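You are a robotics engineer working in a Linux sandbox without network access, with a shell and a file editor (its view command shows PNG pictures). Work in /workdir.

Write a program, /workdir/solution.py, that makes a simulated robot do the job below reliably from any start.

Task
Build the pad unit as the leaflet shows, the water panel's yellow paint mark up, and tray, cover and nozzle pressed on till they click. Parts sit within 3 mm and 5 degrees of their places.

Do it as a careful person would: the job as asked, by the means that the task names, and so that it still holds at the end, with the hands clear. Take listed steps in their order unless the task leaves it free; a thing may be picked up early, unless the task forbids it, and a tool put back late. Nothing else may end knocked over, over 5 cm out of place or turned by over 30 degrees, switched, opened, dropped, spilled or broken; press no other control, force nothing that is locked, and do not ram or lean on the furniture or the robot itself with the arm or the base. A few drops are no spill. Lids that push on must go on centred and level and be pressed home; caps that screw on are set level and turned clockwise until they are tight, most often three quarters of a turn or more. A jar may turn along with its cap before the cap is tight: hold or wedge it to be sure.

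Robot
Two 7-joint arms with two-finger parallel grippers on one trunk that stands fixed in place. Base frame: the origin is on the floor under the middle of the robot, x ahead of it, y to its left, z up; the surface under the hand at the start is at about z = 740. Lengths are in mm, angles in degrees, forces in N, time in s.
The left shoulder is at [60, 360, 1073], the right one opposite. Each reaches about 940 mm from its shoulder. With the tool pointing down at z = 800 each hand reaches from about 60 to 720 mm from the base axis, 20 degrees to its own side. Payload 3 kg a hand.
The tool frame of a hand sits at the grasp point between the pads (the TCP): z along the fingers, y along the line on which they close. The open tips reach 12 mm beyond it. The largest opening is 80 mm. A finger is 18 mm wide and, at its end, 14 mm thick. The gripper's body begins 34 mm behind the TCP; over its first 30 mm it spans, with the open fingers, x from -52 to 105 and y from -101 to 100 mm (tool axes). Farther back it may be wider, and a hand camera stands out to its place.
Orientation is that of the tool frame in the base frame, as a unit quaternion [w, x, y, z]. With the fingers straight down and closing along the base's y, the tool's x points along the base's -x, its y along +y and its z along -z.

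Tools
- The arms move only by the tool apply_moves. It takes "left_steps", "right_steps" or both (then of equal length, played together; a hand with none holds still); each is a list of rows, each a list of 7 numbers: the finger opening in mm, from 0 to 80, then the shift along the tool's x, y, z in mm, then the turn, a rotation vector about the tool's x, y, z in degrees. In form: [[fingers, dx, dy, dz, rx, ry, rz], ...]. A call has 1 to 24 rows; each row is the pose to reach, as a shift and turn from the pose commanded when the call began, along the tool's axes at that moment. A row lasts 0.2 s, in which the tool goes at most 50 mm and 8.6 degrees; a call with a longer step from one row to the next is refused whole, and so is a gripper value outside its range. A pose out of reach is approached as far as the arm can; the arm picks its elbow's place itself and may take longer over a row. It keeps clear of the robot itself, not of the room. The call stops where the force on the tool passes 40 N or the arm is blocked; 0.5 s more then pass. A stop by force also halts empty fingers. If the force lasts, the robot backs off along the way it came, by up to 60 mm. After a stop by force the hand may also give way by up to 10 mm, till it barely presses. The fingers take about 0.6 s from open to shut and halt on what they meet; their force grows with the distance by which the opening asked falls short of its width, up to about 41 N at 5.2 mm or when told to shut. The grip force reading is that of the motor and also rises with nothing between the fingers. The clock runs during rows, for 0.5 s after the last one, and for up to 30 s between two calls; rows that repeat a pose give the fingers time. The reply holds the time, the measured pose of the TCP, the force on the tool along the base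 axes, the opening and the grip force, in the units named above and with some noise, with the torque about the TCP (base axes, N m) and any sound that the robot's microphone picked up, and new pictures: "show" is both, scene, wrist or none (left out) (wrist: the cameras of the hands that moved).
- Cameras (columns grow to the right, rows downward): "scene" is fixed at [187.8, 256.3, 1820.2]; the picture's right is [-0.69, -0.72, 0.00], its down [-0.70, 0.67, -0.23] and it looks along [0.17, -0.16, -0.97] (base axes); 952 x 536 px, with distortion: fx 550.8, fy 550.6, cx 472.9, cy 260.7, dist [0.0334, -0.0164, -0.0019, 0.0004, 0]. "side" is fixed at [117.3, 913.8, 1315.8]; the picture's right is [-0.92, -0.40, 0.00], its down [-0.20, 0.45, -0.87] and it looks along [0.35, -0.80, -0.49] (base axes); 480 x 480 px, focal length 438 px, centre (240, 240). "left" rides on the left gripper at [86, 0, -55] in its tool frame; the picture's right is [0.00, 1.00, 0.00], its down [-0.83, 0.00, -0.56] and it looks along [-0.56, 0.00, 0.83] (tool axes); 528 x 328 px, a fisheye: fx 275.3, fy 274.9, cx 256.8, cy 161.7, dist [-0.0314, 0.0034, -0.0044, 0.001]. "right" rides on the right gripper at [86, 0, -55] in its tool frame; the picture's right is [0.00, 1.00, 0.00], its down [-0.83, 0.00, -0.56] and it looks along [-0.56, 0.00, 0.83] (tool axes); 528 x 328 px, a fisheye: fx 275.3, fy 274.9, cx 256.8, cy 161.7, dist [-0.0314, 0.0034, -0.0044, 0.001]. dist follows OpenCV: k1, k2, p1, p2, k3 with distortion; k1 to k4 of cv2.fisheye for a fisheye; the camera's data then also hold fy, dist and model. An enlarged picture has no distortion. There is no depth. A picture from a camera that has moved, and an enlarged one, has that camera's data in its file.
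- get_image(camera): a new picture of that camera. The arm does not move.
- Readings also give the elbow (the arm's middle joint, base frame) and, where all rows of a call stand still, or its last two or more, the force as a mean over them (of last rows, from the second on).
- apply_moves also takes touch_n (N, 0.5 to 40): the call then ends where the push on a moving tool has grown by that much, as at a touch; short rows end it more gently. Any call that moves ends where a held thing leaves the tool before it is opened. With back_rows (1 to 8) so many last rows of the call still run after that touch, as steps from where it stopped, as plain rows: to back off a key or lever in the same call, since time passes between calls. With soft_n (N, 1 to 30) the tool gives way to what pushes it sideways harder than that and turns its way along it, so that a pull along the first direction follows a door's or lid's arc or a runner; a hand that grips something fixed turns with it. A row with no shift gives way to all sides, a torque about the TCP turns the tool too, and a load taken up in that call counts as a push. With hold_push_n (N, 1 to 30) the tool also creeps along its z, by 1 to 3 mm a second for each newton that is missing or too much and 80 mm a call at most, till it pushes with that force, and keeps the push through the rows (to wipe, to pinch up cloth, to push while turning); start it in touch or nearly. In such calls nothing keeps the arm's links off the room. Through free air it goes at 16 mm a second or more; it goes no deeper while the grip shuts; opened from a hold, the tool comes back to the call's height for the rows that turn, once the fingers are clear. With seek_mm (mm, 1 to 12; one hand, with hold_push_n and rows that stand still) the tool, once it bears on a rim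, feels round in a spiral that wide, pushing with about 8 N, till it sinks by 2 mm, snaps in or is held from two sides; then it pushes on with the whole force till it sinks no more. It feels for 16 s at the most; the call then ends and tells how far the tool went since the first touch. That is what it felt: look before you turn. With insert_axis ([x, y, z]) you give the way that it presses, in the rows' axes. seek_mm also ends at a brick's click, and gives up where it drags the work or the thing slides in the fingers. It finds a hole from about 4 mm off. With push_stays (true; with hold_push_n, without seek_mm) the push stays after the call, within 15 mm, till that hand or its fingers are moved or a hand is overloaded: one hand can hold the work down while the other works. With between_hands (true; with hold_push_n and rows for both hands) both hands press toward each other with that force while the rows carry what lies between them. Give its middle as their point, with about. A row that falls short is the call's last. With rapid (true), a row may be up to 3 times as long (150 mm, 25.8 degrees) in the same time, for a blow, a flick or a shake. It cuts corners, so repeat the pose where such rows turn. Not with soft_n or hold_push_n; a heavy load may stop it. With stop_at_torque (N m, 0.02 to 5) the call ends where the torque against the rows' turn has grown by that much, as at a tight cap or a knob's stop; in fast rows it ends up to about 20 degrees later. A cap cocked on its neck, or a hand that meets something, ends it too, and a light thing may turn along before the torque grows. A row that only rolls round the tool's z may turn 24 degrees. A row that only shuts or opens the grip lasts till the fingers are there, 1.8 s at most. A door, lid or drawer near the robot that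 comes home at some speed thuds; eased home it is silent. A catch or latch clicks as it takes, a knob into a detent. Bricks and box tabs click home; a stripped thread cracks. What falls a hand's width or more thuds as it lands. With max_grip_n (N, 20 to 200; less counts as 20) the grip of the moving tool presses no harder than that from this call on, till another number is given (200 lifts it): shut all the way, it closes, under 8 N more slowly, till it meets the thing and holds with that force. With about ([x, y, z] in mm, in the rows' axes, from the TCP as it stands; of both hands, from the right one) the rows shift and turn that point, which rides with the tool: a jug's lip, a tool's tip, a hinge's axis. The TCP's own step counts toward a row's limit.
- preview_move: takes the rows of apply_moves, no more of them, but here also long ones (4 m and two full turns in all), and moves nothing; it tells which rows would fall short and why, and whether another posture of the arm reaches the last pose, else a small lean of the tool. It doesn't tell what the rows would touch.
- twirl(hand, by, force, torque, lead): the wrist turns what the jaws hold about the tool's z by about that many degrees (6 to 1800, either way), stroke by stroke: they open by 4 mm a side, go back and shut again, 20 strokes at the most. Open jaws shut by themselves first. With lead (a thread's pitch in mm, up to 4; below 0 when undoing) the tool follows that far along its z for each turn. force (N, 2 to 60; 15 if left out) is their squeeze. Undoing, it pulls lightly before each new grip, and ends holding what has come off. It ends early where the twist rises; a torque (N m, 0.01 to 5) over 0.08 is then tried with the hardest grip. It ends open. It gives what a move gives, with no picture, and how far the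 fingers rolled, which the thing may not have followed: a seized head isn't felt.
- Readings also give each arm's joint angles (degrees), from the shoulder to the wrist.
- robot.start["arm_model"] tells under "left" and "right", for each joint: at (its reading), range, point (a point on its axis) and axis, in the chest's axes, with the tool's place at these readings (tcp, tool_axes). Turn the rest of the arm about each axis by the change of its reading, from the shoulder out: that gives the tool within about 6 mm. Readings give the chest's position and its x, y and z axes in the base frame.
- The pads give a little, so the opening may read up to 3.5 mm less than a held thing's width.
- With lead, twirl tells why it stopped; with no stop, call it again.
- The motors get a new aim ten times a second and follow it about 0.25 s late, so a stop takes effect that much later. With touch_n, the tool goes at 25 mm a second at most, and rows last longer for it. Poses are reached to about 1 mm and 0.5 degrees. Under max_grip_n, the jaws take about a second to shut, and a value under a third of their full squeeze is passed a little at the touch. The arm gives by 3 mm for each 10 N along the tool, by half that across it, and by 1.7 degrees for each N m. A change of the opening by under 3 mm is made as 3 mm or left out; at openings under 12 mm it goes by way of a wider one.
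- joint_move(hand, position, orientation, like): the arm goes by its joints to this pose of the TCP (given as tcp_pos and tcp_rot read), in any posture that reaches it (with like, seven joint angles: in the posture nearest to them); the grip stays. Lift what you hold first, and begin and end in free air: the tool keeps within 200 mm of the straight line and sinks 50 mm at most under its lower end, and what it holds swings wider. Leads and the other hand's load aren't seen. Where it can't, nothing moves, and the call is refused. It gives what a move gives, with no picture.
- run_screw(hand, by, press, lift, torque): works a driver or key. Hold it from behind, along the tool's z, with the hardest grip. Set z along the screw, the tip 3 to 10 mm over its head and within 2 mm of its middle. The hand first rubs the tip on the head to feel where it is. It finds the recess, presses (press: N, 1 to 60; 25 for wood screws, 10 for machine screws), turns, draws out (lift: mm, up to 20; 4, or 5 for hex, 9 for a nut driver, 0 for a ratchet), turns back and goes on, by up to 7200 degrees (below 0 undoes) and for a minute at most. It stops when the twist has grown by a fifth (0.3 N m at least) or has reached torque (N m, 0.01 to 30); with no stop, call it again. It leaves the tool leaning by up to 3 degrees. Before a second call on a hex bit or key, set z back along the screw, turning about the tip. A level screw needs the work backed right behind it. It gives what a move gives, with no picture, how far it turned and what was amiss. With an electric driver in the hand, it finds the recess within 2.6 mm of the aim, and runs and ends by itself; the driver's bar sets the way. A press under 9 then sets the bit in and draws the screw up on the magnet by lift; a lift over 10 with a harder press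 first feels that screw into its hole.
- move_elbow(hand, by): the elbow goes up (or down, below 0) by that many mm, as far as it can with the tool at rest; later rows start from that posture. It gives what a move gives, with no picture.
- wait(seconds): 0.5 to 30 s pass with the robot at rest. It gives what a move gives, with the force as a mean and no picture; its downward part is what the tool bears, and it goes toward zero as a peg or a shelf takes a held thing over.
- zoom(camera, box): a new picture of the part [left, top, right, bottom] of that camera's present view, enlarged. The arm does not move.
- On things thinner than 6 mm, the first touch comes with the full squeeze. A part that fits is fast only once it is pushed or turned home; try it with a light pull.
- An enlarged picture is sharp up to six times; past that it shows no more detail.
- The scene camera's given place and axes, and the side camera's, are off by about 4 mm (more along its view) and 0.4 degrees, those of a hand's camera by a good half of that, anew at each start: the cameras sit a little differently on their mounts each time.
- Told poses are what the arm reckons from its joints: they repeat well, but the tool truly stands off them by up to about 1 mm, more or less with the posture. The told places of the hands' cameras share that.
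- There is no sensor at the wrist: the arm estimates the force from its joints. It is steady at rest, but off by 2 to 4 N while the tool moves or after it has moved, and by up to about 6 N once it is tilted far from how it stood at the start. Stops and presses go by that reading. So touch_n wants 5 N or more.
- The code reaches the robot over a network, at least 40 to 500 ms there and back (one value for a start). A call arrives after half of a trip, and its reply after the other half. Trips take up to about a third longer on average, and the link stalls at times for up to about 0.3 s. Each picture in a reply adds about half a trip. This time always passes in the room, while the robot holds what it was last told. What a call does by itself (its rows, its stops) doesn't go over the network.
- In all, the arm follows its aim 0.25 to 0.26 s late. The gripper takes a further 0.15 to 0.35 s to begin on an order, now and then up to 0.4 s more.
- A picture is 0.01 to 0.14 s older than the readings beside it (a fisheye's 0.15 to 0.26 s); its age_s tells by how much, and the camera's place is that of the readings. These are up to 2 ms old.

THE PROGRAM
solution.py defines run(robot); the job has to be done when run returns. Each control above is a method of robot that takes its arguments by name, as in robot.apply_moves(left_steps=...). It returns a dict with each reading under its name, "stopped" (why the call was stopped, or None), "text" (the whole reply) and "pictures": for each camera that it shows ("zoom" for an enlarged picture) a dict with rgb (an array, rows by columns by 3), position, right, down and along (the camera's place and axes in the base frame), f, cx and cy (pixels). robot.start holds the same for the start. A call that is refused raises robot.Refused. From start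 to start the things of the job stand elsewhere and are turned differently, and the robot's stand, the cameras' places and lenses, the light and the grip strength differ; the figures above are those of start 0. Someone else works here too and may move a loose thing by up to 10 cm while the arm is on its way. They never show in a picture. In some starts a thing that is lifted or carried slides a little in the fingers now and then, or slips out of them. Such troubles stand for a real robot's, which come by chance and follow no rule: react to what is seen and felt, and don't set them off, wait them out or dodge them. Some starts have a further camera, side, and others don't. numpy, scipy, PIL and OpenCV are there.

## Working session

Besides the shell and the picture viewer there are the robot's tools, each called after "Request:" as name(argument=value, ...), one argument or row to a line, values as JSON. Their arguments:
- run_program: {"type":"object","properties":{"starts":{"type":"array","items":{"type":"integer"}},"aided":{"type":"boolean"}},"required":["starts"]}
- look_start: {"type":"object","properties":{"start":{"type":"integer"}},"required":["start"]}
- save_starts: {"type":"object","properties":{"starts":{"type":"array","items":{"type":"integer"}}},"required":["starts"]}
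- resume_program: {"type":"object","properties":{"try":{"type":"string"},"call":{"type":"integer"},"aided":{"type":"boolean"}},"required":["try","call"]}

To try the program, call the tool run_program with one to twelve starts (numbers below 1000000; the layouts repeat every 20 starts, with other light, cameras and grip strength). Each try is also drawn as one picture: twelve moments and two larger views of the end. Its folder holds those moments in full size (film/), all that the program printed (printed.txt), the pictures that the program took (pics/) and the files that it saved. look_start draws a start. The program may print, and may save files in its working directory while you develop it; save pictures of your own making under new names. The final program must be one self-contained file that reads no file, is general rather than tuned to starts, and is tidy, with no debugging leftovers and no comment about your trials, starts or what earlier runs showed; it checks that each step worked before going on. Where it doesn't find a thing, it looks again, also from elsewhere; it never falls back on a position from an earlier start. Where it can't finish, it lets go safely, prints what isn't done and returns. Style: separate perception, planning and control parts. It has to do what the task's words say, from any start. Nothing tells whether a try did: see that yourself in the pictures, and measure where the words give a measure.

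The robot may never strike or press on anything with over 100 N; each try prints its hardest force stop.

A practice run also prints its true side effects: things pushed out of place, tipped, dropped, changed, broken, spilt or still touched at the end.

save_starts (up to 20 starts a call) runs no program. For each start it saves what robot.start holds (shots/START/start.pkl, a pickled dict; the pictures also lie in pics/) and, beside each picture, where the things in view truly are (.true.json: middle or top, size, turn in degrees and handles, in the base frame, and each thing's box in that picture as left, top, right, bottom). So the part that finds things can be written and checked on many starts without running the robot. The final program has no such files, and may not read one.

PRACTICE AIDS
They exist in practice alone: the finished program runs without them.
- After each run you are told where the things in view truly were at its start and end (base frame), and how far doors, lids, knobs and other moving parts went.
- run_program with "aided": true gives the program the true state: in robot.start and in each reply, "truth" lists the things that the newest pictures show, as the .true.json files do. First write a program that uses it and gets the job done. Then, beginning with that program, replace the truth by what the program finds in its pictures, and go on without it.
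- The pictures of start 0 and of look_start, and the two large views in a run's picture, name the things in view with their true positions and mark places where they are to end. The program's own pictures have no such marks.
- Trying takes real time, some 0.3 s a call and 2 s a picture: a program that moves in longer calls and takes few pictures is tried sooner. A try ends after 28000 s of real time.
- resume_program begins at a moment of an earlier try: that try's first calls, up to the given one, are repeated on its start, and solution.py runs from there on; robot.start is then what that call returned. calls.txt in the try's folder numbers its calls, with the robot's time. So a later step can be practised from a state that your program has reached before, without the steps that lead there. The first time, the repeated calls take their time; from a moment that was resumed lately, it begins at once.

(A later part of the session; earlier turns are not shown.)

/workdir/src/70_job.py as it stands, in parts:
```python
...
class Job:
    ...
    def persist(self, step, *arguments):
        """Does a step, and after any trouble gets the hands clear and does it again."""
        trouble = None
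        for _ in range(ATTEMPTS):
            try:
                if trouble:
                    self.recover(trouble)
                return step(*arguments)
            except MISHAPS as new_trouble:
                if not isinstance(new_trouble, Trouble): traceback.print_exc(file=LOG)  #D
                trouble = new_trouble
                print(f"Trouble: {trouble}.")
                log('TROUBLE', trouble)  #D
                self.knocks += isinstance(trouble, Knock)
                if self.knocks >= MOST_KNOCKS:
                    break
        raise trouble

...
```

```bash
cd /workdir && cat src/38_world.py && cat src/60_control.py
```

```text
# ==================================================================================================
# Perception: what is believed
# ==================================================================================================

def looseness(part):
    """The covariance of a part about its seat."""
    return flat(0.6 * np.array(part.play), 0.2 * part.play[0]) + spread(0.15, 0.06)


def adjoint(T):
    """Takes a small motion in the axes of T to the axes in which T is given."""
    R, lever = T[:3, :3], np.cross(np.eye(3), T[:3, 3])
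    return np.block([[R, np.radians(1) * lever @ R], [np.zeros((3, 3)), R]])


class World:
    """The poses of parts, hands and cameras, with the covariance of all their errors together.

    A thing may ride on a carrier: a part or a camera on a hand, a hand on its told pose. What one
    picture shows of two things thus tells how they stand to each other, whatever the camera's error."""

    def __init__(self):
        self.local, self.carrier, self.slot = {}, {}, {}
        self.covariance = np.zeros((0, 0))
        self.mounted = []
        self.taken_plots = PLOTS

    def __contains__(self, key):
        return key in self.local

    def __getitem__(self, key):
        carrier = self.carrier.get(key)
        return self.local[key] if carrier is None else self[carrier] @ self.local[key]

    def copy(self):
        other = World()
        other.take_over(self)
        return other

    def take_over(self, other):
        for name, value in vars(other).items():
            setattr(self, name, value.copy())

    def place(self, key, T, covariance, carrier=None):
        """Starts afresh with a thing; T is its pose on its carrier."""
        if key not in self.slot:
            self.slot[key] = slice(len(self.covariance), len(self.covariance) + 6)
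            self.covariance = np.pad(self.covariance, (0, 6))
        own = self.slot[key]
        self.covariance[own], self.covariance[:, own] = 0, 0
        self.covariance[own, own] = covariance
        self.local[key], self.carrier[key] = T, carrier

    def forget(self, key):
        self.local.pop(key, None)
        self.carrier.pop(key, None)

    def loosen(self, keys, covariance, frame):
        """Allows for these things having moved together, by a covariance about the given frame."""
        moves = np.zeros((len(self.covariance), 6))
        for key in keys:
            moves[self.slot[key]] = adjoint(inv(self[key]) @ frame)
        self.covariance += moves @ covariance @ moves.T

    def suppose(self, part, T, covariance):
        """Starts afresh with a part at about this pose. All parts that are not held ride on the base."""
        self.place(part, T if part is BASE else inv(self[BASE]) @ T, spread(0, 0), None if part is BASE else BASE)
        self.loosen([part], covariance, part.solids.at(T).middle)

    def fade(self, key, kept, usual, covariance):
        """Keeps only a share of what is known of a pose that otherwise scatters so about a usual one."""
        own = self.slot[key]
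        self.local[key] = between(usual, self.local[key], kept)
        self.covariance[own] *= kept
        self.covariance[:, own] *= kept
        self.covariance[own, own] += (1 - kept ** 2) * covariance

    def note_mounted(self, part):
        """From now on the part rides on what bears it."""
        self.place(part, inv(self[SUPPORT[part]]) @ self.nearest_seat(part), looseness(part), SUPPORT[part])
        self.mounted.append(part)

    def unsettle(self, part):
        """Allows for the base or a mounted part having shifted within its play."""
        if part is BASE:
            self.loosen([BASE], flat(0.6, 0.2), self[BASE])
        else:
            self.fade(part, 0.8, inv(self[SUPPORT[part]]) @ self.nearest_seat(part), looseness(part))

    def carry(self, key, carrier):
        """Hands a thing over to another carrier, where it is."""
        T, own, moves = self[key], self.slot[key], np.eye(len(self.covariance))
        for holder, sign in ((self.carrier[key], 1), (carrier, -1)):
            moves[own, self.slot[holder]] += sign * adjoint(inv(T) @ self[holder])
        self.covariance = moves @ self.covariance @ moves.T
        self.local[key], self.carrier[key] = inv(self[carrier]) @ T, carrier

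    def move(self, key, motion):
        """Moves a thing in its own axes, and leaves it as well known as it was."""
        own, moves = self.slot[key], np.eye(len(self.covariance))
        moves[own, own] = adjoint(inv(motion))
        self.covariance = moves @ self.covariance @ moves.T
        self.local[key] = self.local[key] @ motion

    def correct(self, change):
        for key, own in self.slot.items():
            if key in self:
                self.local[key] = self.local[key] @ from_twist(change[own])

    def slopes(self, key, points, ways):
        """How far points of a thing move along the given ways with each of the errors."""
        slopes = np.zeros((len(points), len(self.covariance)))
        while key in self.slot:
            T = self[key]
            levers = np.radians(np.cross(points - T[:3, 3], ways))
            slopes[:, self.slot[key]] = np.c_[ways @ T[:3, :3], levers @ T[:3, :3]]
            key = self.carrier[key]
        return slopes

    def offset_slopes(self, key, other, points):
        """The slopes of where these points of one thing are relative to another, along x, y and z."""
        points, ways = np.repeat(points, 3, 0), np.tile(np.eye(3), (len(points), 1))
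        return self.slopes(key, points, ways) - self.slopes(other, points, ways)

    def doubt(self, key, other, points):
        """The largest standard deviations along x, y and z of these points, relative to another thing."""
        slopes = self.offset_slopes(key, other, points)
        return np.sqrt((slopes @ self.covariance * slopes).sum(1)).reshape(-1, 3).max(0)

    @property
    def parts(self):
        return [part for part in (BASE, *ORDER) if part in self]

    @property
    def board(self):
        return self[BASE] @ inv(BASE_ON_BOARD)

    @property
    def rack(self):
        """The pose of a panel that stands in the board's rack."""
        return self.board @ RACK @ PANEL.rests[0]

    def off_board(self, points):
        """How far points lie beyond the board's edges, seen from above."""
        return np.linalg.norm((np.abs(apply(inv(self.board), points)[..., :2]) - BOARD_SIZE).clip(0), axis=-1)

    def seat(self, part):
        """Where the part belongs, as the part that bears it stands now."""
        return self[SUPPORT[part]] @ inv(SUPPORT[part].seat) @ part.seat

    def nearest_seat(self, part):
        return nearest_turn(part, self.seat(part), self[part])

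    def miss(self, part):
        """How far to the side a part's middle is from where it belongs."""
        middle = part.solids.middle[:3, 3]
        return np.linalg.norm((apply(self[part], middle) - apply(self.nearest_seat(part), middle))[:2])

    def feet_offsets(self, part):
        """How far a part's feet are from where they belong, in the seat's axes."""
        return apply(inv(self.nearest_seat(part)) @ self[part], part.feet) - part.feet

    def over_seat(self, part):
        """Tells whether a part is in the unit or above it, roughly in line with its seat."""
        return part in self and np.abs(self.feet_offsets(part)[:, :2]).max() < 45

    def solids(self, without=()):
        things = (part.solids.at(self[part]) for part in self.parts if part not in without)
        return sum(things, BOARD_FIXTURES.at(self.board))


# ==================================================================================================
# Control
# ==================================================================================================

MAX_ROWS = 24
JOINT_LEG = 50.0
SIDES = {"left": 1, "right": -1}
ARM_ERROR = spread(0.7, 0.06)


class Link:
    """Makes the calls to the robot, keeps its latest readings and tells the world of them."""

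    def __init__(self, robot, world):
        self.robot, self.world = robot, world
        self.readings, self.postures = {}, {}
        self.at_rest = True
        self.clicked = False
        self._take_in(robot.start)

    def call(self, name, **arguments):
        try:
            reply = getattr(self.robot, name)(**arguments)
        except self.robot.Refused as refusal:
            raise Refusal(f"{name} was refused: {refusal}") from refusal
        self.at_rest = name in ("wait", "zoom")
        self.clicked |= any(line.startswith("heard") and ("snap" in line or "click" in line)
                            for line in reply["text"].splitlines())
        self._take_in(reply)
        dev_call(self, name, arguments, reply)  #D
        return reply

    def _take_in(self, reply):
        self.readings.update(reply)
        for side in SIDES:
            w, x, y, z = self.readings[f"{side}_tcp_rot"]
            told = pose(self.readings[f"{side}_tcp_pos"], Rotation.from_quat([x, y, z, w]).as_matrix())
            self.world.local[f"{side} as told"] = told
            posture = np.array(self.readings[f"{side}_joint angles"])
            if side in self.postures:
                kept = np.exp(-np.abs(posture - self.postures[side]).max() / 70)
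                self.world.fade(f"{side} tool", kept, pose(), ARM_ERROR)
            else:
                self.world.place(f"{side} tool", pose(), ARM_ERROR, f"{side} as told")
            self.postures[side] = posture


class Hand:
    """Moves one arm and its gripper, and keeps track of what it holds."""

    def __init__(self, link, world, name):
        self.link, self.world, self.name = link, world, name
        self.side, self.tool = SIDES[name], f"{name} tool"
        self.arm = Arm(link.readings, name)
        self.command, self.opening = self.told, min(self.width, 80.0)
        self.load = self.grasp = self.grip_width = None

    def _reading(self, name):
        return np.array(self.link.readings[f"{self.name}_{name}"], float)

    @property
    def told(self):
        return self.world[f"{self.name} as told"]

    @property
    def pose(self):
        return self.world[self.tool]

    @property
    def aim(self):
        """Where the tool has been sent; friction in the joints keeps it a little off that."""
        return self.command @ self.world.local[self.tool]

    @property
    def held(self):
        """The load's pose in the tool's axes."""
        return self.world.local[self.load]

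    @property
    def joints(self):
        return self._reading("joint angles")

    @property
    def width(self):
        return float(self._reading("width"))

    @property
    def pushing(self):
        return np.linalg.norm(self._reading("wrist_force")) > 15

    def tool_solids(self):
        """The gripper and its load, in the tool's axes."""
        solids = gripper_solids(self.width)
        return solids + self.load.solids.at(self.held) if self.load else solids

    def solids(self, bulk=0.0):
        """The gripper and the arm, the latter thicker by `bulk`, where they are now."""
        balls = [pose(middle) for middle in self.arm.balls(self.joints[None])[0]]
        return gripper_solids(self.width).at(self.pose) + Solids(balls, np.outer(self.arm.RADII, [0.9] * 3) + bulk)

    def _move(self, name, commands, **arguments):
        """Makes a call that goes through these commanded poses. Tells whether a touch ended it."""
        stopped = self.link.call(name, **arguments)["stopped"] or ""
        if stopped:
            passed = [between(a, b, share) for a, b in zip([self.command, *commands], commands)
                      for share in np.linspace(0, 1, 9)]
            commands = [min(passed, key=lambda T: apart(T, self.told)[0])]
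        followed = np.less(apart(commands[-1], self.told), (3, 1.5)).all() or (self.pushing and not stopped)
        self.command = commands[-1] if followed else self.told
        if self.command is not commands[-1]: log('aim reset', self.name, name, np.round(twist(inv(commands[-1]) @ self.told), 1))  #D
        if self.load and ("left the tool" in stopped or self.width < self.grip_width - 5):
            lost = self.load
            self.release()
            raise Slip(lost)
        if stopped and "as much as was asked" not in stopped:
            raise (Trouble if "touch_n" in arguments else Knock)(f"the {self.name} hand was stopped: {stopped}")
        return bool(stopped)

    def _rows(self, openings, commands, **options):
        rows = [[float(opening), *map(float, twist(inv(self.command) @ T))] for opening, T in zip(openings, commands)]
        return self._move("apply_moves", commands, **{f"{self.name}_steps": rows}, **options)

    def play(self, poses, **options):
        """Goes through these poses, one to a row. Tells whether a touch ended the move."""
        commands = np.array(poses) @ inv(self.world.local[self.tool])
        for first in range(0, len(commands), MAX_ROWS):
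            chunk = list(commands[first:first + MAX_ROWS])
            if self._rows([self.opening] * len(chunk), chunk, **options):
                return True
            distance, angle = apart(self.told, chunk[-1])
            if distance > 15 and self.pushing and options:
                return True
            if distance > 15 or angle > 6:
                raise Trouble(f"the {self.name} hand fell {distance:.0f} mm and {angle:.0f} degrees short")
        return False

    def _leg(self, q):
        """Goes by the joints to a posture. Tells whether the arm has taken it."""
        tool = self.arm.forward(q[None])[0][0]
        x, y, z, w = Rotation.from_matrix(tool[:3, :3]).as_quat().tolist()
        try:
            self._move("joint_move", [tool], hand=self.name, position=tool[:3, 3].tolist(),
                       orientation=[w, x, y, z], like=q.tolist())
        except Refusal:
            return False
        return np.abs(np.diff(self.arm.balls(np.array([q, self.joints])), axis=0)).max() < 30

    def follow(self, route):
        """Goes by the joints from posture to posture, in legs short enough to stay on the way.

        If the robot refuses a leg, or takes another posture than the one asked, this stops and gives the
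        middle of that leg."""
        t0 = DEV['t']  #D
        for a, b in zip(route, route[1:]):
            stations = np.linspace(a, b, int(np.abs(a - b).max() / JOINT_LEG) + 2)
            for last, q in zip(stations, stations[1:]):
                if not self._leg(q):
                    log('diverted', np.round(last), np.round(q), np.round(self.joints))  #D
                    return (last + q) / 2
        log('follow', self.name, len(route), '%.1fs' % (DEV['t'] - t0), np.abs(route[0] - route[-1]).max().round(), 'want', np.round(route[-1]).astype(int), 'off', np.abs(self.joints - route[-1]).max().round(1))  #D
        return None

    def line(self, target, pace=0.3):
        """Goes straight to a pose, gathering and losing speed gently; pace 1 is the fastest."""
        distance, angle = apart(self.aim, target)
        count = int(np.ceil(max(distance / 45, angle / 7.5) / pace)) + 3
        speed = np.minimum(np.minimum(np.arange(1, count + 1), np.arange(count, 0, -1)), 4)
        self.play([between(self.aim, target, share) for share in np.cumsum(speed) / speed.sum()])

    def feel(self, targets, force, step=4.0):
        """Goes straight from target to target until it is pushed back. Tells whether it was."""
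        poses = []
        for a, b in zip([self.aim, *targets], targets):
            distance, angle = apart(a, b)
            count = max(int(np.ceil(max(distance, 4 * angle) / step)), 1)
            poses += [between(a, b, n / count) for n in range(1, count + 1)]
        return self.play(poses, touch_n=force)

    def set_fingers(self, opening):
        if opening == 0 or abs(opening - self.width) > 1.5:
            self.opening = opening
            self._rows([opening] * 3, [self.command] * 3)

    def grip(self, part, grasp):
        """Closes on a part, gently at first, and checks by the width that it is between the pads."""
        openings = [*np.arange(self.width - 4, max(grasp.width + 2, 12), -4.0), 0, 0, 0]
        self.opening = 0
        self._rows(openings, [self.command] * len(openings))
        log('grip', self.name, part.name, self.width, self._reading('grasp_force'), self._reading('wrist_force'))  #D
        if not (grasp.width - 4 if grasp.exact else 1) < self.width < grasp.width + 3:
            width = self.width
            self.set_fingers(grasp.opening)
            raise Trouble(f"the fingers closed to {width:.0f} mm on the {part.name}")
        self.load, self.grasp, self.grip_width = part, grasp, self.width
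        self.world.place(part, inv(grasp.tool), spread(0, 0), self.tool)
        self.world.loosen([part], grasp.error, self.pose)

    def release(self):
        if self.world.carrier[self.load] == self.tool:
            self.world.carry(self.load, BASE)
        self.load = None
        self.set_fingers(self.grasp.opening)
```

```bash
cd /workdir && grep -n "nozzle\|TROUBLE\|slid" runs/049_start163/log.txt | tail -50 | cut -c1-220; grep -h "slid" runs/04[4-9]*/log.txt | wc -l
```

```text
882:673   857 #271 identify l nozzle 0.59 d10.9/1.6 T-B[ 137.4 -470.6  -13. ] y24.0 t90
888:680   868 #272 identify r nozzle 0.47 d5.5/7.1 T-B[ 11.1  17.9 -13. ] y24.0 t90
891:680   868 #273 identify r nozzle 0.20 d8.0/0.8 T-B[  7.7  15.1 -13. ] y24.0 t90
897:686   877 #274 identify l nozzle 0.29 d8.8/2.6 T-B[ 126.3 -475.2    0. ] y24.0 t90
900:686   877 #275 identify l nozzle 0.30 d13.8/4.9 T-B[ 116.8 -493.7   -0.1] y24.0 t90
903:687   877 #276 identify l nozzle 0.31 d3.2/5.1 T-B[ 124.4 -486.8    0. ] y24.0 t90
906:687   877 #277 identify l nozzle 0.32 d0.9/2.8 T-B[ 121.9 -484.5    0. ] y24.0 t90
909:688   877 #278 identify l nozzle 0.84 d7.7/1.6 T-B[ 1.5 -0.7  0. ] y24.0 t90
912:688   877 #279 identify l nozzle 0.53 d5.9/4.0 T-B[  9.2 -12.    0.1] y24.0 t90
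915:689   877 #280 identify l nozzle 0.50 d3.6/3.9 T-B[ 10.6 -19.3 -13. ] y24.0 t90
918:689   877 #281 identify l nozzle 0.42 d3.7/6.0 T-B[  9.8 -13.1 -13. ] y24.0 t90
921:690   877 #282 identify l nozzle 0.45 d5.7/11.7 T-B[ 120.4 -462.   -13. ] y24.0 t90
924:690   877 #283 identify l nozzle 0.31 d0.9/10.4 T-B[ 125.8 -463.9  -13. ] y24.0 t90
927:690   877 plan nozzle None
928:690   877 aside nozzle None
929:690   877 slide nozzle None
930:690   877 TROUBLE there is no room to grasp the nozzle
932:694   885 #284 identify s nozzle 0.46 d6.3/0.1 T-B[ 111.9 -472.8   -0. ] y24.0 t90
935:694   885 #285 identify s nozzle 0.43 d6.9/4.2 T-B[ 122.5 -472.6    0. ] y24.0 t90
938:695   885 #286 identify s nozzle 0.37 d11.0/4.0 T-B[ 121.7 -494.1   -0. ] y24.0 t90
941:695   885 #287 identify s nozzle 0.24 d4.4/5.2 T-B[ 123.4 -487.7   -0. ] y24.0 t90
944:696   885 #288 identify s nozzle 0.26 d3.8/9.9 T-B[ 126.3 -485.    -0. ] y24.0 t90
947:696   885 #289 identify s nozzle 0.33 d10.6/0.9 T-B[ 125.3 -470.5    0. ] y24.0 t90
950:697   885 #290 identify s nozzle 0.39 d4.2/9.3 T-B[ 135.5 -463.6  -13. ] y24.0 t90
953:697   885 #291 identify s nozzle 0.36 d10.0/12.2 T-B[ 123.5 -471.3  -13. ] y24.0 t90
961:709   903 #292 identify l nozzle 0.34 d4.8/12.3 T-B[ 134.7 -483.1    0. ] y24.0 t90
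964:709   903 #293 identify l nozzle 0.40 d4.5/7.8 T-B[ 126.  -479.1    0. ] y24.0 t90
967:710   903 #294 identify l nozzle 0.30 d5.3/1.3 T-B[ 125.5 -481.9   -0. ] y24.0 t90
970:710   903 #295 identify l nozzle 0.38 d6.7/4.6 T-B[ 126.2 -484.2   -0. ] y24.0 t90
973:711   903 #296 identify l nozzle 0.45 d6.3/14.5 T-B[ 133.6 -478.4    0. ] y24.0 t90
976:711   903 #297 identify l nozzle 0.39 d10.3/9.4 T-B[ 126.6 -490.5   -0. ] y24.0 t90
979:712   903 #298 identify l nozzle 0.13 d2.5/0.0 T-B[ 132.9 -461.4  -13. ] y24.0 t90
982:712   903 #299 identify l nozzle 0.35 d8.6/16.1 T-B[ 126.5 -458.7  -13. ] y24.0 t90
988:719   914 #300 identify r nozzle 0.44 d19.8/5.2 T-B[ 25.9   9.5 -13. ] y24.0 t90
991:719   914 #301 identify r nozzle 0.39 d5.4/9.1 T-B[  6.7  15.1 -13. ] y24.0 t90
997:725   924 #302 identify l nozzle 0.37 d8.2/8.6 T-B[ 125.2 -492.2   -0. ] y24.0 t90
1000:725   924 #303 identify l nozzle 0.41 d5.6/13.9 T-B[ 124.7 -489.2   -0. ] y24.0 t90
1003:726   924 #304 identify l nozzle 0.36 d3.0/7.2 T-B[ 125.3 -484.3    0. ] y24.0 t90
1006:726   924 #305 identify l nozzle 0.41 d6.5/8.0 T-B[ 127.4 -488.8   -0. ] y24.0 t90
1009:727   924 #306 identify l nozzle 0.59 d8.1/5.0 T-B[ 4.8 -3.2 -0. ] y24.0 t90
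1012:727   924 #307 identify l nozzle 0.84 d11.3/6.2 T-B[ 2. -1.  0.] y24.0 t90
1015:728   924 #308 identify l nozzle 0.52 d4.7/11.9 T-B[ 10.3 -19.7 -13. ] y24.0 t90
1018:728   924 #309 identify l nozzle 0.43 d4.3/10.9 T-B[ 11.5 -16.5 -13. ] y24.0 t90
1021:729   924 #310 identify l nozzle 0.44 d5.5/9.0 T-B[ 120.6 -462.2  -13. ] y24.0 t90
1024:729   924 #311 identify l nozzle 0.47 d11.0/13.1 T-B[ 123.6 -452.3  -13. ] y24.0 t90
1027:729   924 plan nozzle None
1028:729   924 aside nozzle None
1029:729   924 slide nozzle None
1030:729   924 TROUBLE there is no room to grasp the nozzle
1033:730   931 END base [590.  35. 804.] strainer [ -1.   0. -34.] frame [ -1.   1. 129.] panel [ -1.   0. 134.] tray [ -1.   1. 261.] cover [ -1.   1. 292.] nozzle [157.  70. -54.]
307
```

```bash
cd /workdir && grep -n "plan nozzle" runs/049_start163/log.txt | head -3 | cut -c1-200; awk '/plan nozzle/{f=1} f' runs/049_start163/log.txt | head -48 | cut -c1-230; sed -n 1,400p dev/devtail.py | grep -n "def dev_state" -A16
```

```text
209:377   484 plan nozzle ('right', '8.7', array([   4.,    0.,   22.,   -0., -102.,   -0.]), 30.5, array([ 30.,  14.,   0., 146., -13.,   9.,  22.]), array([ 589.,   36., 1110.]))
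333:464   603 plan nozzle None
406:494   644 plan nozzle None
377   484 plan nozzle ('right', '8.7', array([   4.,    0.,   22.,   -0., -102.,   -0.]), 30.5, array([ 30.,  14.,   0., 146., -13.,   9.,  22.]), array([ 589.,   36., 1110.]))
380   489 follow right 3 5.8s 72.0 want [ 30  14   0 146 -13   9  22] off 0.3
382   490 #80 follow 0.81:-2*,0.81:-6,0.82:-11 r nozzle 0.81 d0.4/0.0 T-B[ 1.  -0.9 -0.3] y-69.0 t90
382   490 moved by 0.4
387   499 #81 follow 0.76:-2*,0.77:-8,0.76:-13 r nozzle 0.76 d0.1/0.0 T-B[ 1.  -0.9 -0.2] y-69.0 t90
387   499 moved by 0.1
389   502 grip right nozzle 15.6 38.3 [ 2.6 -0.7  0.3]
391   506 #82 follow 0.00:0,0.00:-3,0.00:-6 NONE  nozzle 0.00 d0.0/0.0 T-B[ 14.4   4.6 -78.5] y-69.0 t90
395   512 follow right 4 6.2s 91.0 want [  44    1    0  119 -103   45  -60] off 5.7
397   514 #83 follow 0.00:-2,0.00:-5,0.00:-8 NONE r nozzle 0.00 d0.3/0.0 T-B[11.  -0.8 -2. ] y89.0 t1; cover 0.53 d0.1/0.0 T-B[-0.1  0.2  0.1] y-90.0 t0; tray 0.00 d0.1/0.0 T-B[-0.1  0.2  0.1] y-91.0 t0
397   514 views left 32 [([32, 183, 99], 14.9, 16.9), ([44, 252, 136], 15.9, 16.9), ([50, 283, 40], 15.9, 17.1)]
399   519 follow left 2 5.4s 69.0 want [  4  37   0  63  56 116 -13] off 0.6
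402   520 #84 follow 0.00:18,0.53:6,0.85:6* lr nozzle 0.85 d11.0/2.2 T-B[ 0.2 -0.9  0.7] y89.0 t1; cover 0.73 d0.3/0.0 T-B[-0.2  0.   0.2] y-90.0 t0; tray 0.76 d0.3/0.0 T-B[-0.2  0.1  0.2] y-91.0 t0
402   520   > nozzle off [-10.5   1.2  49.    1.4  -1.4  -0. ] doubt [0.24 0.97 0.28] ('slid', array([ 0.1, -0.2, 11.6, -0.4, -1.5, -1.6]))
403   523 TEXT ['heard: thud', 'stopped in row 5 (right hand): the held thing left the tool; the commanded pose is now the measured one']
404   524 TEXT ['heard: thud']
404   524 TROUBLE the nozzle slipped out of the fingers
407   531 follow left 2 4.4s 68.0 want [-28 -32   0 131   0  81 -28] off 0.4
409   535 follow right 2 3.9s 99.0 want [-28 -32   0 131   0  81 -28] off 0.4
412   538 #85 follow 0.00:7,0.51:-5*,0.65:-13 s nozzle 0.51 d6.5/1.7 T-B[ 160.3   64.8 -363.2] y24.0 t90; cover 0.78 d0.0/0.0 T-B[-0.2  0.1  0.2] y-90.0 t0; tray 0.86 d0.0/0.0 T-B[-0.1  0.1  0.2] y-91.0 t0
412   538 views left 72 [([-99, -36, 227], -4.8, -3.6), ([-81, -68, 227], -4.8, -3.6), ([-139, -51, 317], -4.8, -3.6)]
414   544 follow left 2 5.9s 82.0 want [ 54 -12   0 118 -54  68 -87] off 1.0
417   545 #86 follow 0.00:15,0.44:-14,0.57:-9* ls nozzle 0.57 d18.3/10.3 T-B[ 147.4   71.3 -353.3] y24.0 t90; cover 0.80 d0.2/0.1 T-B[-0.1  0.2  0.1] y-90.0 t0; tray 0.81 d0.2/0.1 T-B[-0.   0.2  0.1] y-91.0 t0
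419   552 follow left 2 6.6s 83.0 want [-28 -32   0 131   0  81 -28] off 0.3
419   552 views right 64 [([-99, 36, 227], -4.8, -3.6), ([-81, -68, 227], -4.5, -3.5), ([-148, 0, 317], -4.8, -3.5)]
421   556 follow right 2 4.3s 85.0 want [ 58   1   0 105 -54  71 -85] off 6.8
424   558 #87 follow 0.42:14*,0.65:11,0.50:10 rs nozzle 0.42 d0.8/2.8 T-B[ 147.    71.4 -353.7] y24.0 t90; cover 0.75 d0.2/0.0 T-B[-0.2  0.2  0.2] y-90.0 t0; tray 0.86 d0.2/0.0 T-B[-0.2  0.2  0.2] y-91.0 t0
424   558 TROUBLE the nozzle is not in the unit
426   563 follow right 2 5.0s 79.0 want [-28 -32   0 131   0  81 -28] off 0.3
429   564 #88 identify s nozzle 0.45 d9.2/3.6 T-B[ 118.  -478.5   -0. ] y24.0 t90
429   564    in view 1.00 support 0.12
429   564    distinction 0.540
429   564 #89 identify s nozzle 0.37 d15.6/2.3 T-B[ 129.6 -478.5   -0. ] y24.0 t90
429   564    in view 1.00 support 0.04
429   564    distinction 0.061
430   564 #90 identify s nozzle 0.30 d5.2/9.2 T-B[ 120.2 -482.5    0. ] y24.0 t90
430   564    in view 1.00 support -0.02
430   564    distinction 0.076
430   564 #91 identify s nozzle 0.25 d7.4/9.4 T-B[ 120.6 -485.1   -0. ] y24.0 t90
430   564    in view 1.00 support -0.13
430   564    distinction 0.480
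431   564 #92 identify s nozzle 0.23 d3.7/13.5 T-B[ 126.7 -484.     0. ] y24.0 t90
431   564    in view 1.00 support -0.10
431   564    distinction 0.494
431   564 #93 identify s nozzle 0.26 d2.0/5.9 T-B[ 125.7 -479.3    0. ] y24.0 t90
431   564    in view 1.00 support -0.10
431   564    distinction 0.465
432   564 #94 identify s nozzle 0.26 d4.3/0.3 T-B[ 131.  -470.1  -13. ] y24.0 t90
36:def dev_state(job,part,*more):
37-    W=job.world; log('  >',*more,part.name,'off',np.round(twist(inv(W.nearest_seat(part))@W[part]),1),'doubt',W.doubt(part,SUPPORT[part],apply(W[part],part.feet)),
38-        *[('slid',np.round(twist(h.held@h.grasp.tool),1)) for h in job.hands if h.load is part])
39-_run=run
40-def run(robot):
41-    t=time.process_time()
42-    try: _run(robot)
43-    except Exception as e: traceback.print_exc(file=LOG); print('EXC',repr(e))
44-    log('cpu',time.process_time()-t)
45-    if 'truth' in robot.start:
46-        T={t['name']:t for t in robot.get_image(camera='scene').get('truth',[])}
47-        b=np.array((T.get('drain base') or DEV['truth'].get(BASE,(0,dict(centre=[0,0,0])))[1])['centre'])
48-        log('END base',b,*['%s %s'%(NAMES[k].name,np.array(t['centre'])-b) for k,t in T.items() if k in NAMES and NAMES[k] is not BASE])
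49-    pickle.dump(dict(calls=DEV['calls'],fits=DEV['fits'],start={k:v for k,v in robot.start.items() if k!='pictures'}),open('dev.pkl','wb'))
```

```bash
cd /workdir && ls runs | awk -F_ '{print $1}' | uniq -c | tail -22; for r in runs/0{3,4}*; do if [ -f $r/printed.txt ]; then n=$(grep -c -i "slip\|left the" $r/printed.txt); if [ $n -gt 0 ]; then echo "$r: $(grep -i 'Trouble\|built\|Not mounted' $r/printed.txt | cut -c1-70 | sed 's/Trouble: //' | tr '\n' '|' | cut -c1-260)"; fi; fi; done
```

```text
     10 028
      1 029
     12 030
     10 031
     12 032
     12 033
     12 034
     12 035
      1 036
      1 037
     12 038
      1 039
      1 040
     12 041
     12 042
      6 043
     12 044
      8 045
      2 046
      6 047
     12 048
      6 049
runs/030_start57: the right hand fell 18 mm and 1 degrees short.|the right hand fell 18 mm and 1 degrees short.|the fingers closed to 0 mm on the nozzle.|the nozzle slipped out of the fingers.|The pad unit is built.|
runs/030_start62: the nozzle slipped out of the fingers.|The pad unit is built.|
runs/031_start76: the panel did not sit well.|the nozzle slipped out of the fingers.|The pad unit is built.|
runs/031_start77: the panel did not sit well.|the nozzle is no longer where it was.|the nozzle slipped out of the fingers.|The pad unit is built.|
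runs/032_start74: the cover slipped out of the fingers.|The pad unit is built.|
runs/032_start81: the tray slipped out of the fingers.|the nozzle slipped out of the fingers.|the nozzle was not found.|the nozzle was not found.|the nozzle was not found.|the nozzle was not found.|the nozzle was not found.|the nozzle was not found.|the nozzle was not found.|No
runs/032_start85: the panel did not sit well.|the nozzle slipped out of the fingers.|The pad unit is built.|
runs/032_start87: the panel did not sit well.|the nozzle slipped out of the fingers.|the nozzle slipped out of the fingers.|The pad unit is built.|
runs/033_start30: the cover slipped out of the fingers.|the cover is no longer where it was.|the nozzle slipped out of the fingers.|The pad unit is built.|
runs/033_start56: the fingers met something on the way to a part.|the nozzle slipped out of the fingers.|the nozzle slipped out of the fingers.|The pad unit is built.|
runs/033_start57: the nozzle slipped out of the fingers.|the nozzle slipped out of the fingers.|The pad unit is built.|
runs/033_start58: the cover slipped out of the fingers.|the cover slipped out of the fingers.|The pad unit is built.|
runs/033_start76: the panel met something as it went in.|the cover slipped out of the fingers.|The pad unit is built.|
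runs/033_start77: the nozzle slipped out of the fingers.|The pad unit is built.|
runs/033_start81: the cover slipped out of the fingers.|The pad unit is built.|
runs/033_start87: the nozzle slipped out of the fingers.|The pad unit is built.|
runs/035_start44: the panel did not sit well.|the fingers met something on the way to a part.|the nozzle slipped out of the fingers.|the nozzle slipped out of the fingers.|The pad unit is built.|
runs/035_start90: the tray slipped out of the fingers.|there is no room to set the tray upright.|there is no room to set the tray upright.|there is no room to set the tray upright.|there is no room to set the tray upright.|there is no room to set the tray upright.|there is no r
runs/035_start91: the strainer slipped out of the fingers.|the panel did not sit well.|The pad unit is built.|
runs/035_start97: the strainer slipped out of the fingers.|the strainer is no longer where it was.|the tray slipped out of the fingers.|the tray is no longer where it was.|the tray is no longer where it was.|the tray is no longer where it was.|the tray is no longer where it was
runs/038_start103: the tray slipped out of the fingers.|The pad unit is built.|
runs/038_start108: the cover slipped out of the fingers.|The pad unit is built.|
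runs/038_start112: the nozzle slipped out of the fingers.|the nozzle slipped out of the fingers.|The pad unit is built.|
runs/039_start90: the left hand was stopped: stopped in row 9 (left hand): the |the tray slipped out of the fingers.|the nozzle slipped out of the fingers.|The pad unit is built.|
runs/040_start90: the tray slipped out of the fingers.|The pad unit is built.|
runs/041_start113: the nozzle slipped out of the fingers.|The pad unit is built.|
runs/041_start124: the panel did not sit well.|the tray slipped out of the fingers.|The pad unit is built.|
runs/042_start133: the nozzle slipped out of the fingers.|the nozzle slipped out of the fingers.|the nozzle slipped out of the fingers.|The pad unit is built.|
runs/043_start124: the nozzle slipped out of the fingers.|the nozzle slipped out of the fingers.|The pad unit is built.|
runs/043_start135: the nozzle slipped out of the fingers.|the nozzle has rolled in the fingers.|The pad unit is built.|
runs/043_start76: the cover slipped out of the fingers.|The pad unit is built.|
runs/044_start138: the fingers met something on the way to a part.|the tray slipped out of the fingers.|the nozzle has rolled in the fingers.|The pad unit is built.|
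runs/044_start146: the strainer slipped out of the fingers.|the nozzle slipped out of the fingers.|The pad unit is built.|
runs/045_start151: the cover slipped out of the fingers.|the nozzle slipped out of the fingers.|The pad unit is built.|
runs/045_start155: the cover slipped out of the fingers.|The pad unit is built.|
runs/046_start153: the strainer has not gone down to its seat.|the strainer has not gone down to its seat.|the panel did not sit well.|the cover slipped out of the fingers.|The pad unit is built.|
runs/047_start138: the nozzle slipped out of the fingers.|the nozzle slipped out of the fingers.|The pad unit is built.|
runs/047_start153: the nozzle slipped out of the fingers.|The pad unit is built.|
runs/048_start167: the nozzle slipped out of the fingers.|the nozzle slipped out of the fingers.|The pad unit is built.|
runs/049_start163: the nozzle slipped out of the fingers.|the nozzle is not in the unit.|there is no room to grasp the nozzle.|there is no room to grasp the nozzle.|there is no room to grasp the nozzle.|there is no room to grasp the nozzle.|there is no room to grasp the nozzle.|
runs/049_start167: the nozzle slipped out of the fingers.|The pad unit is built.|
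```

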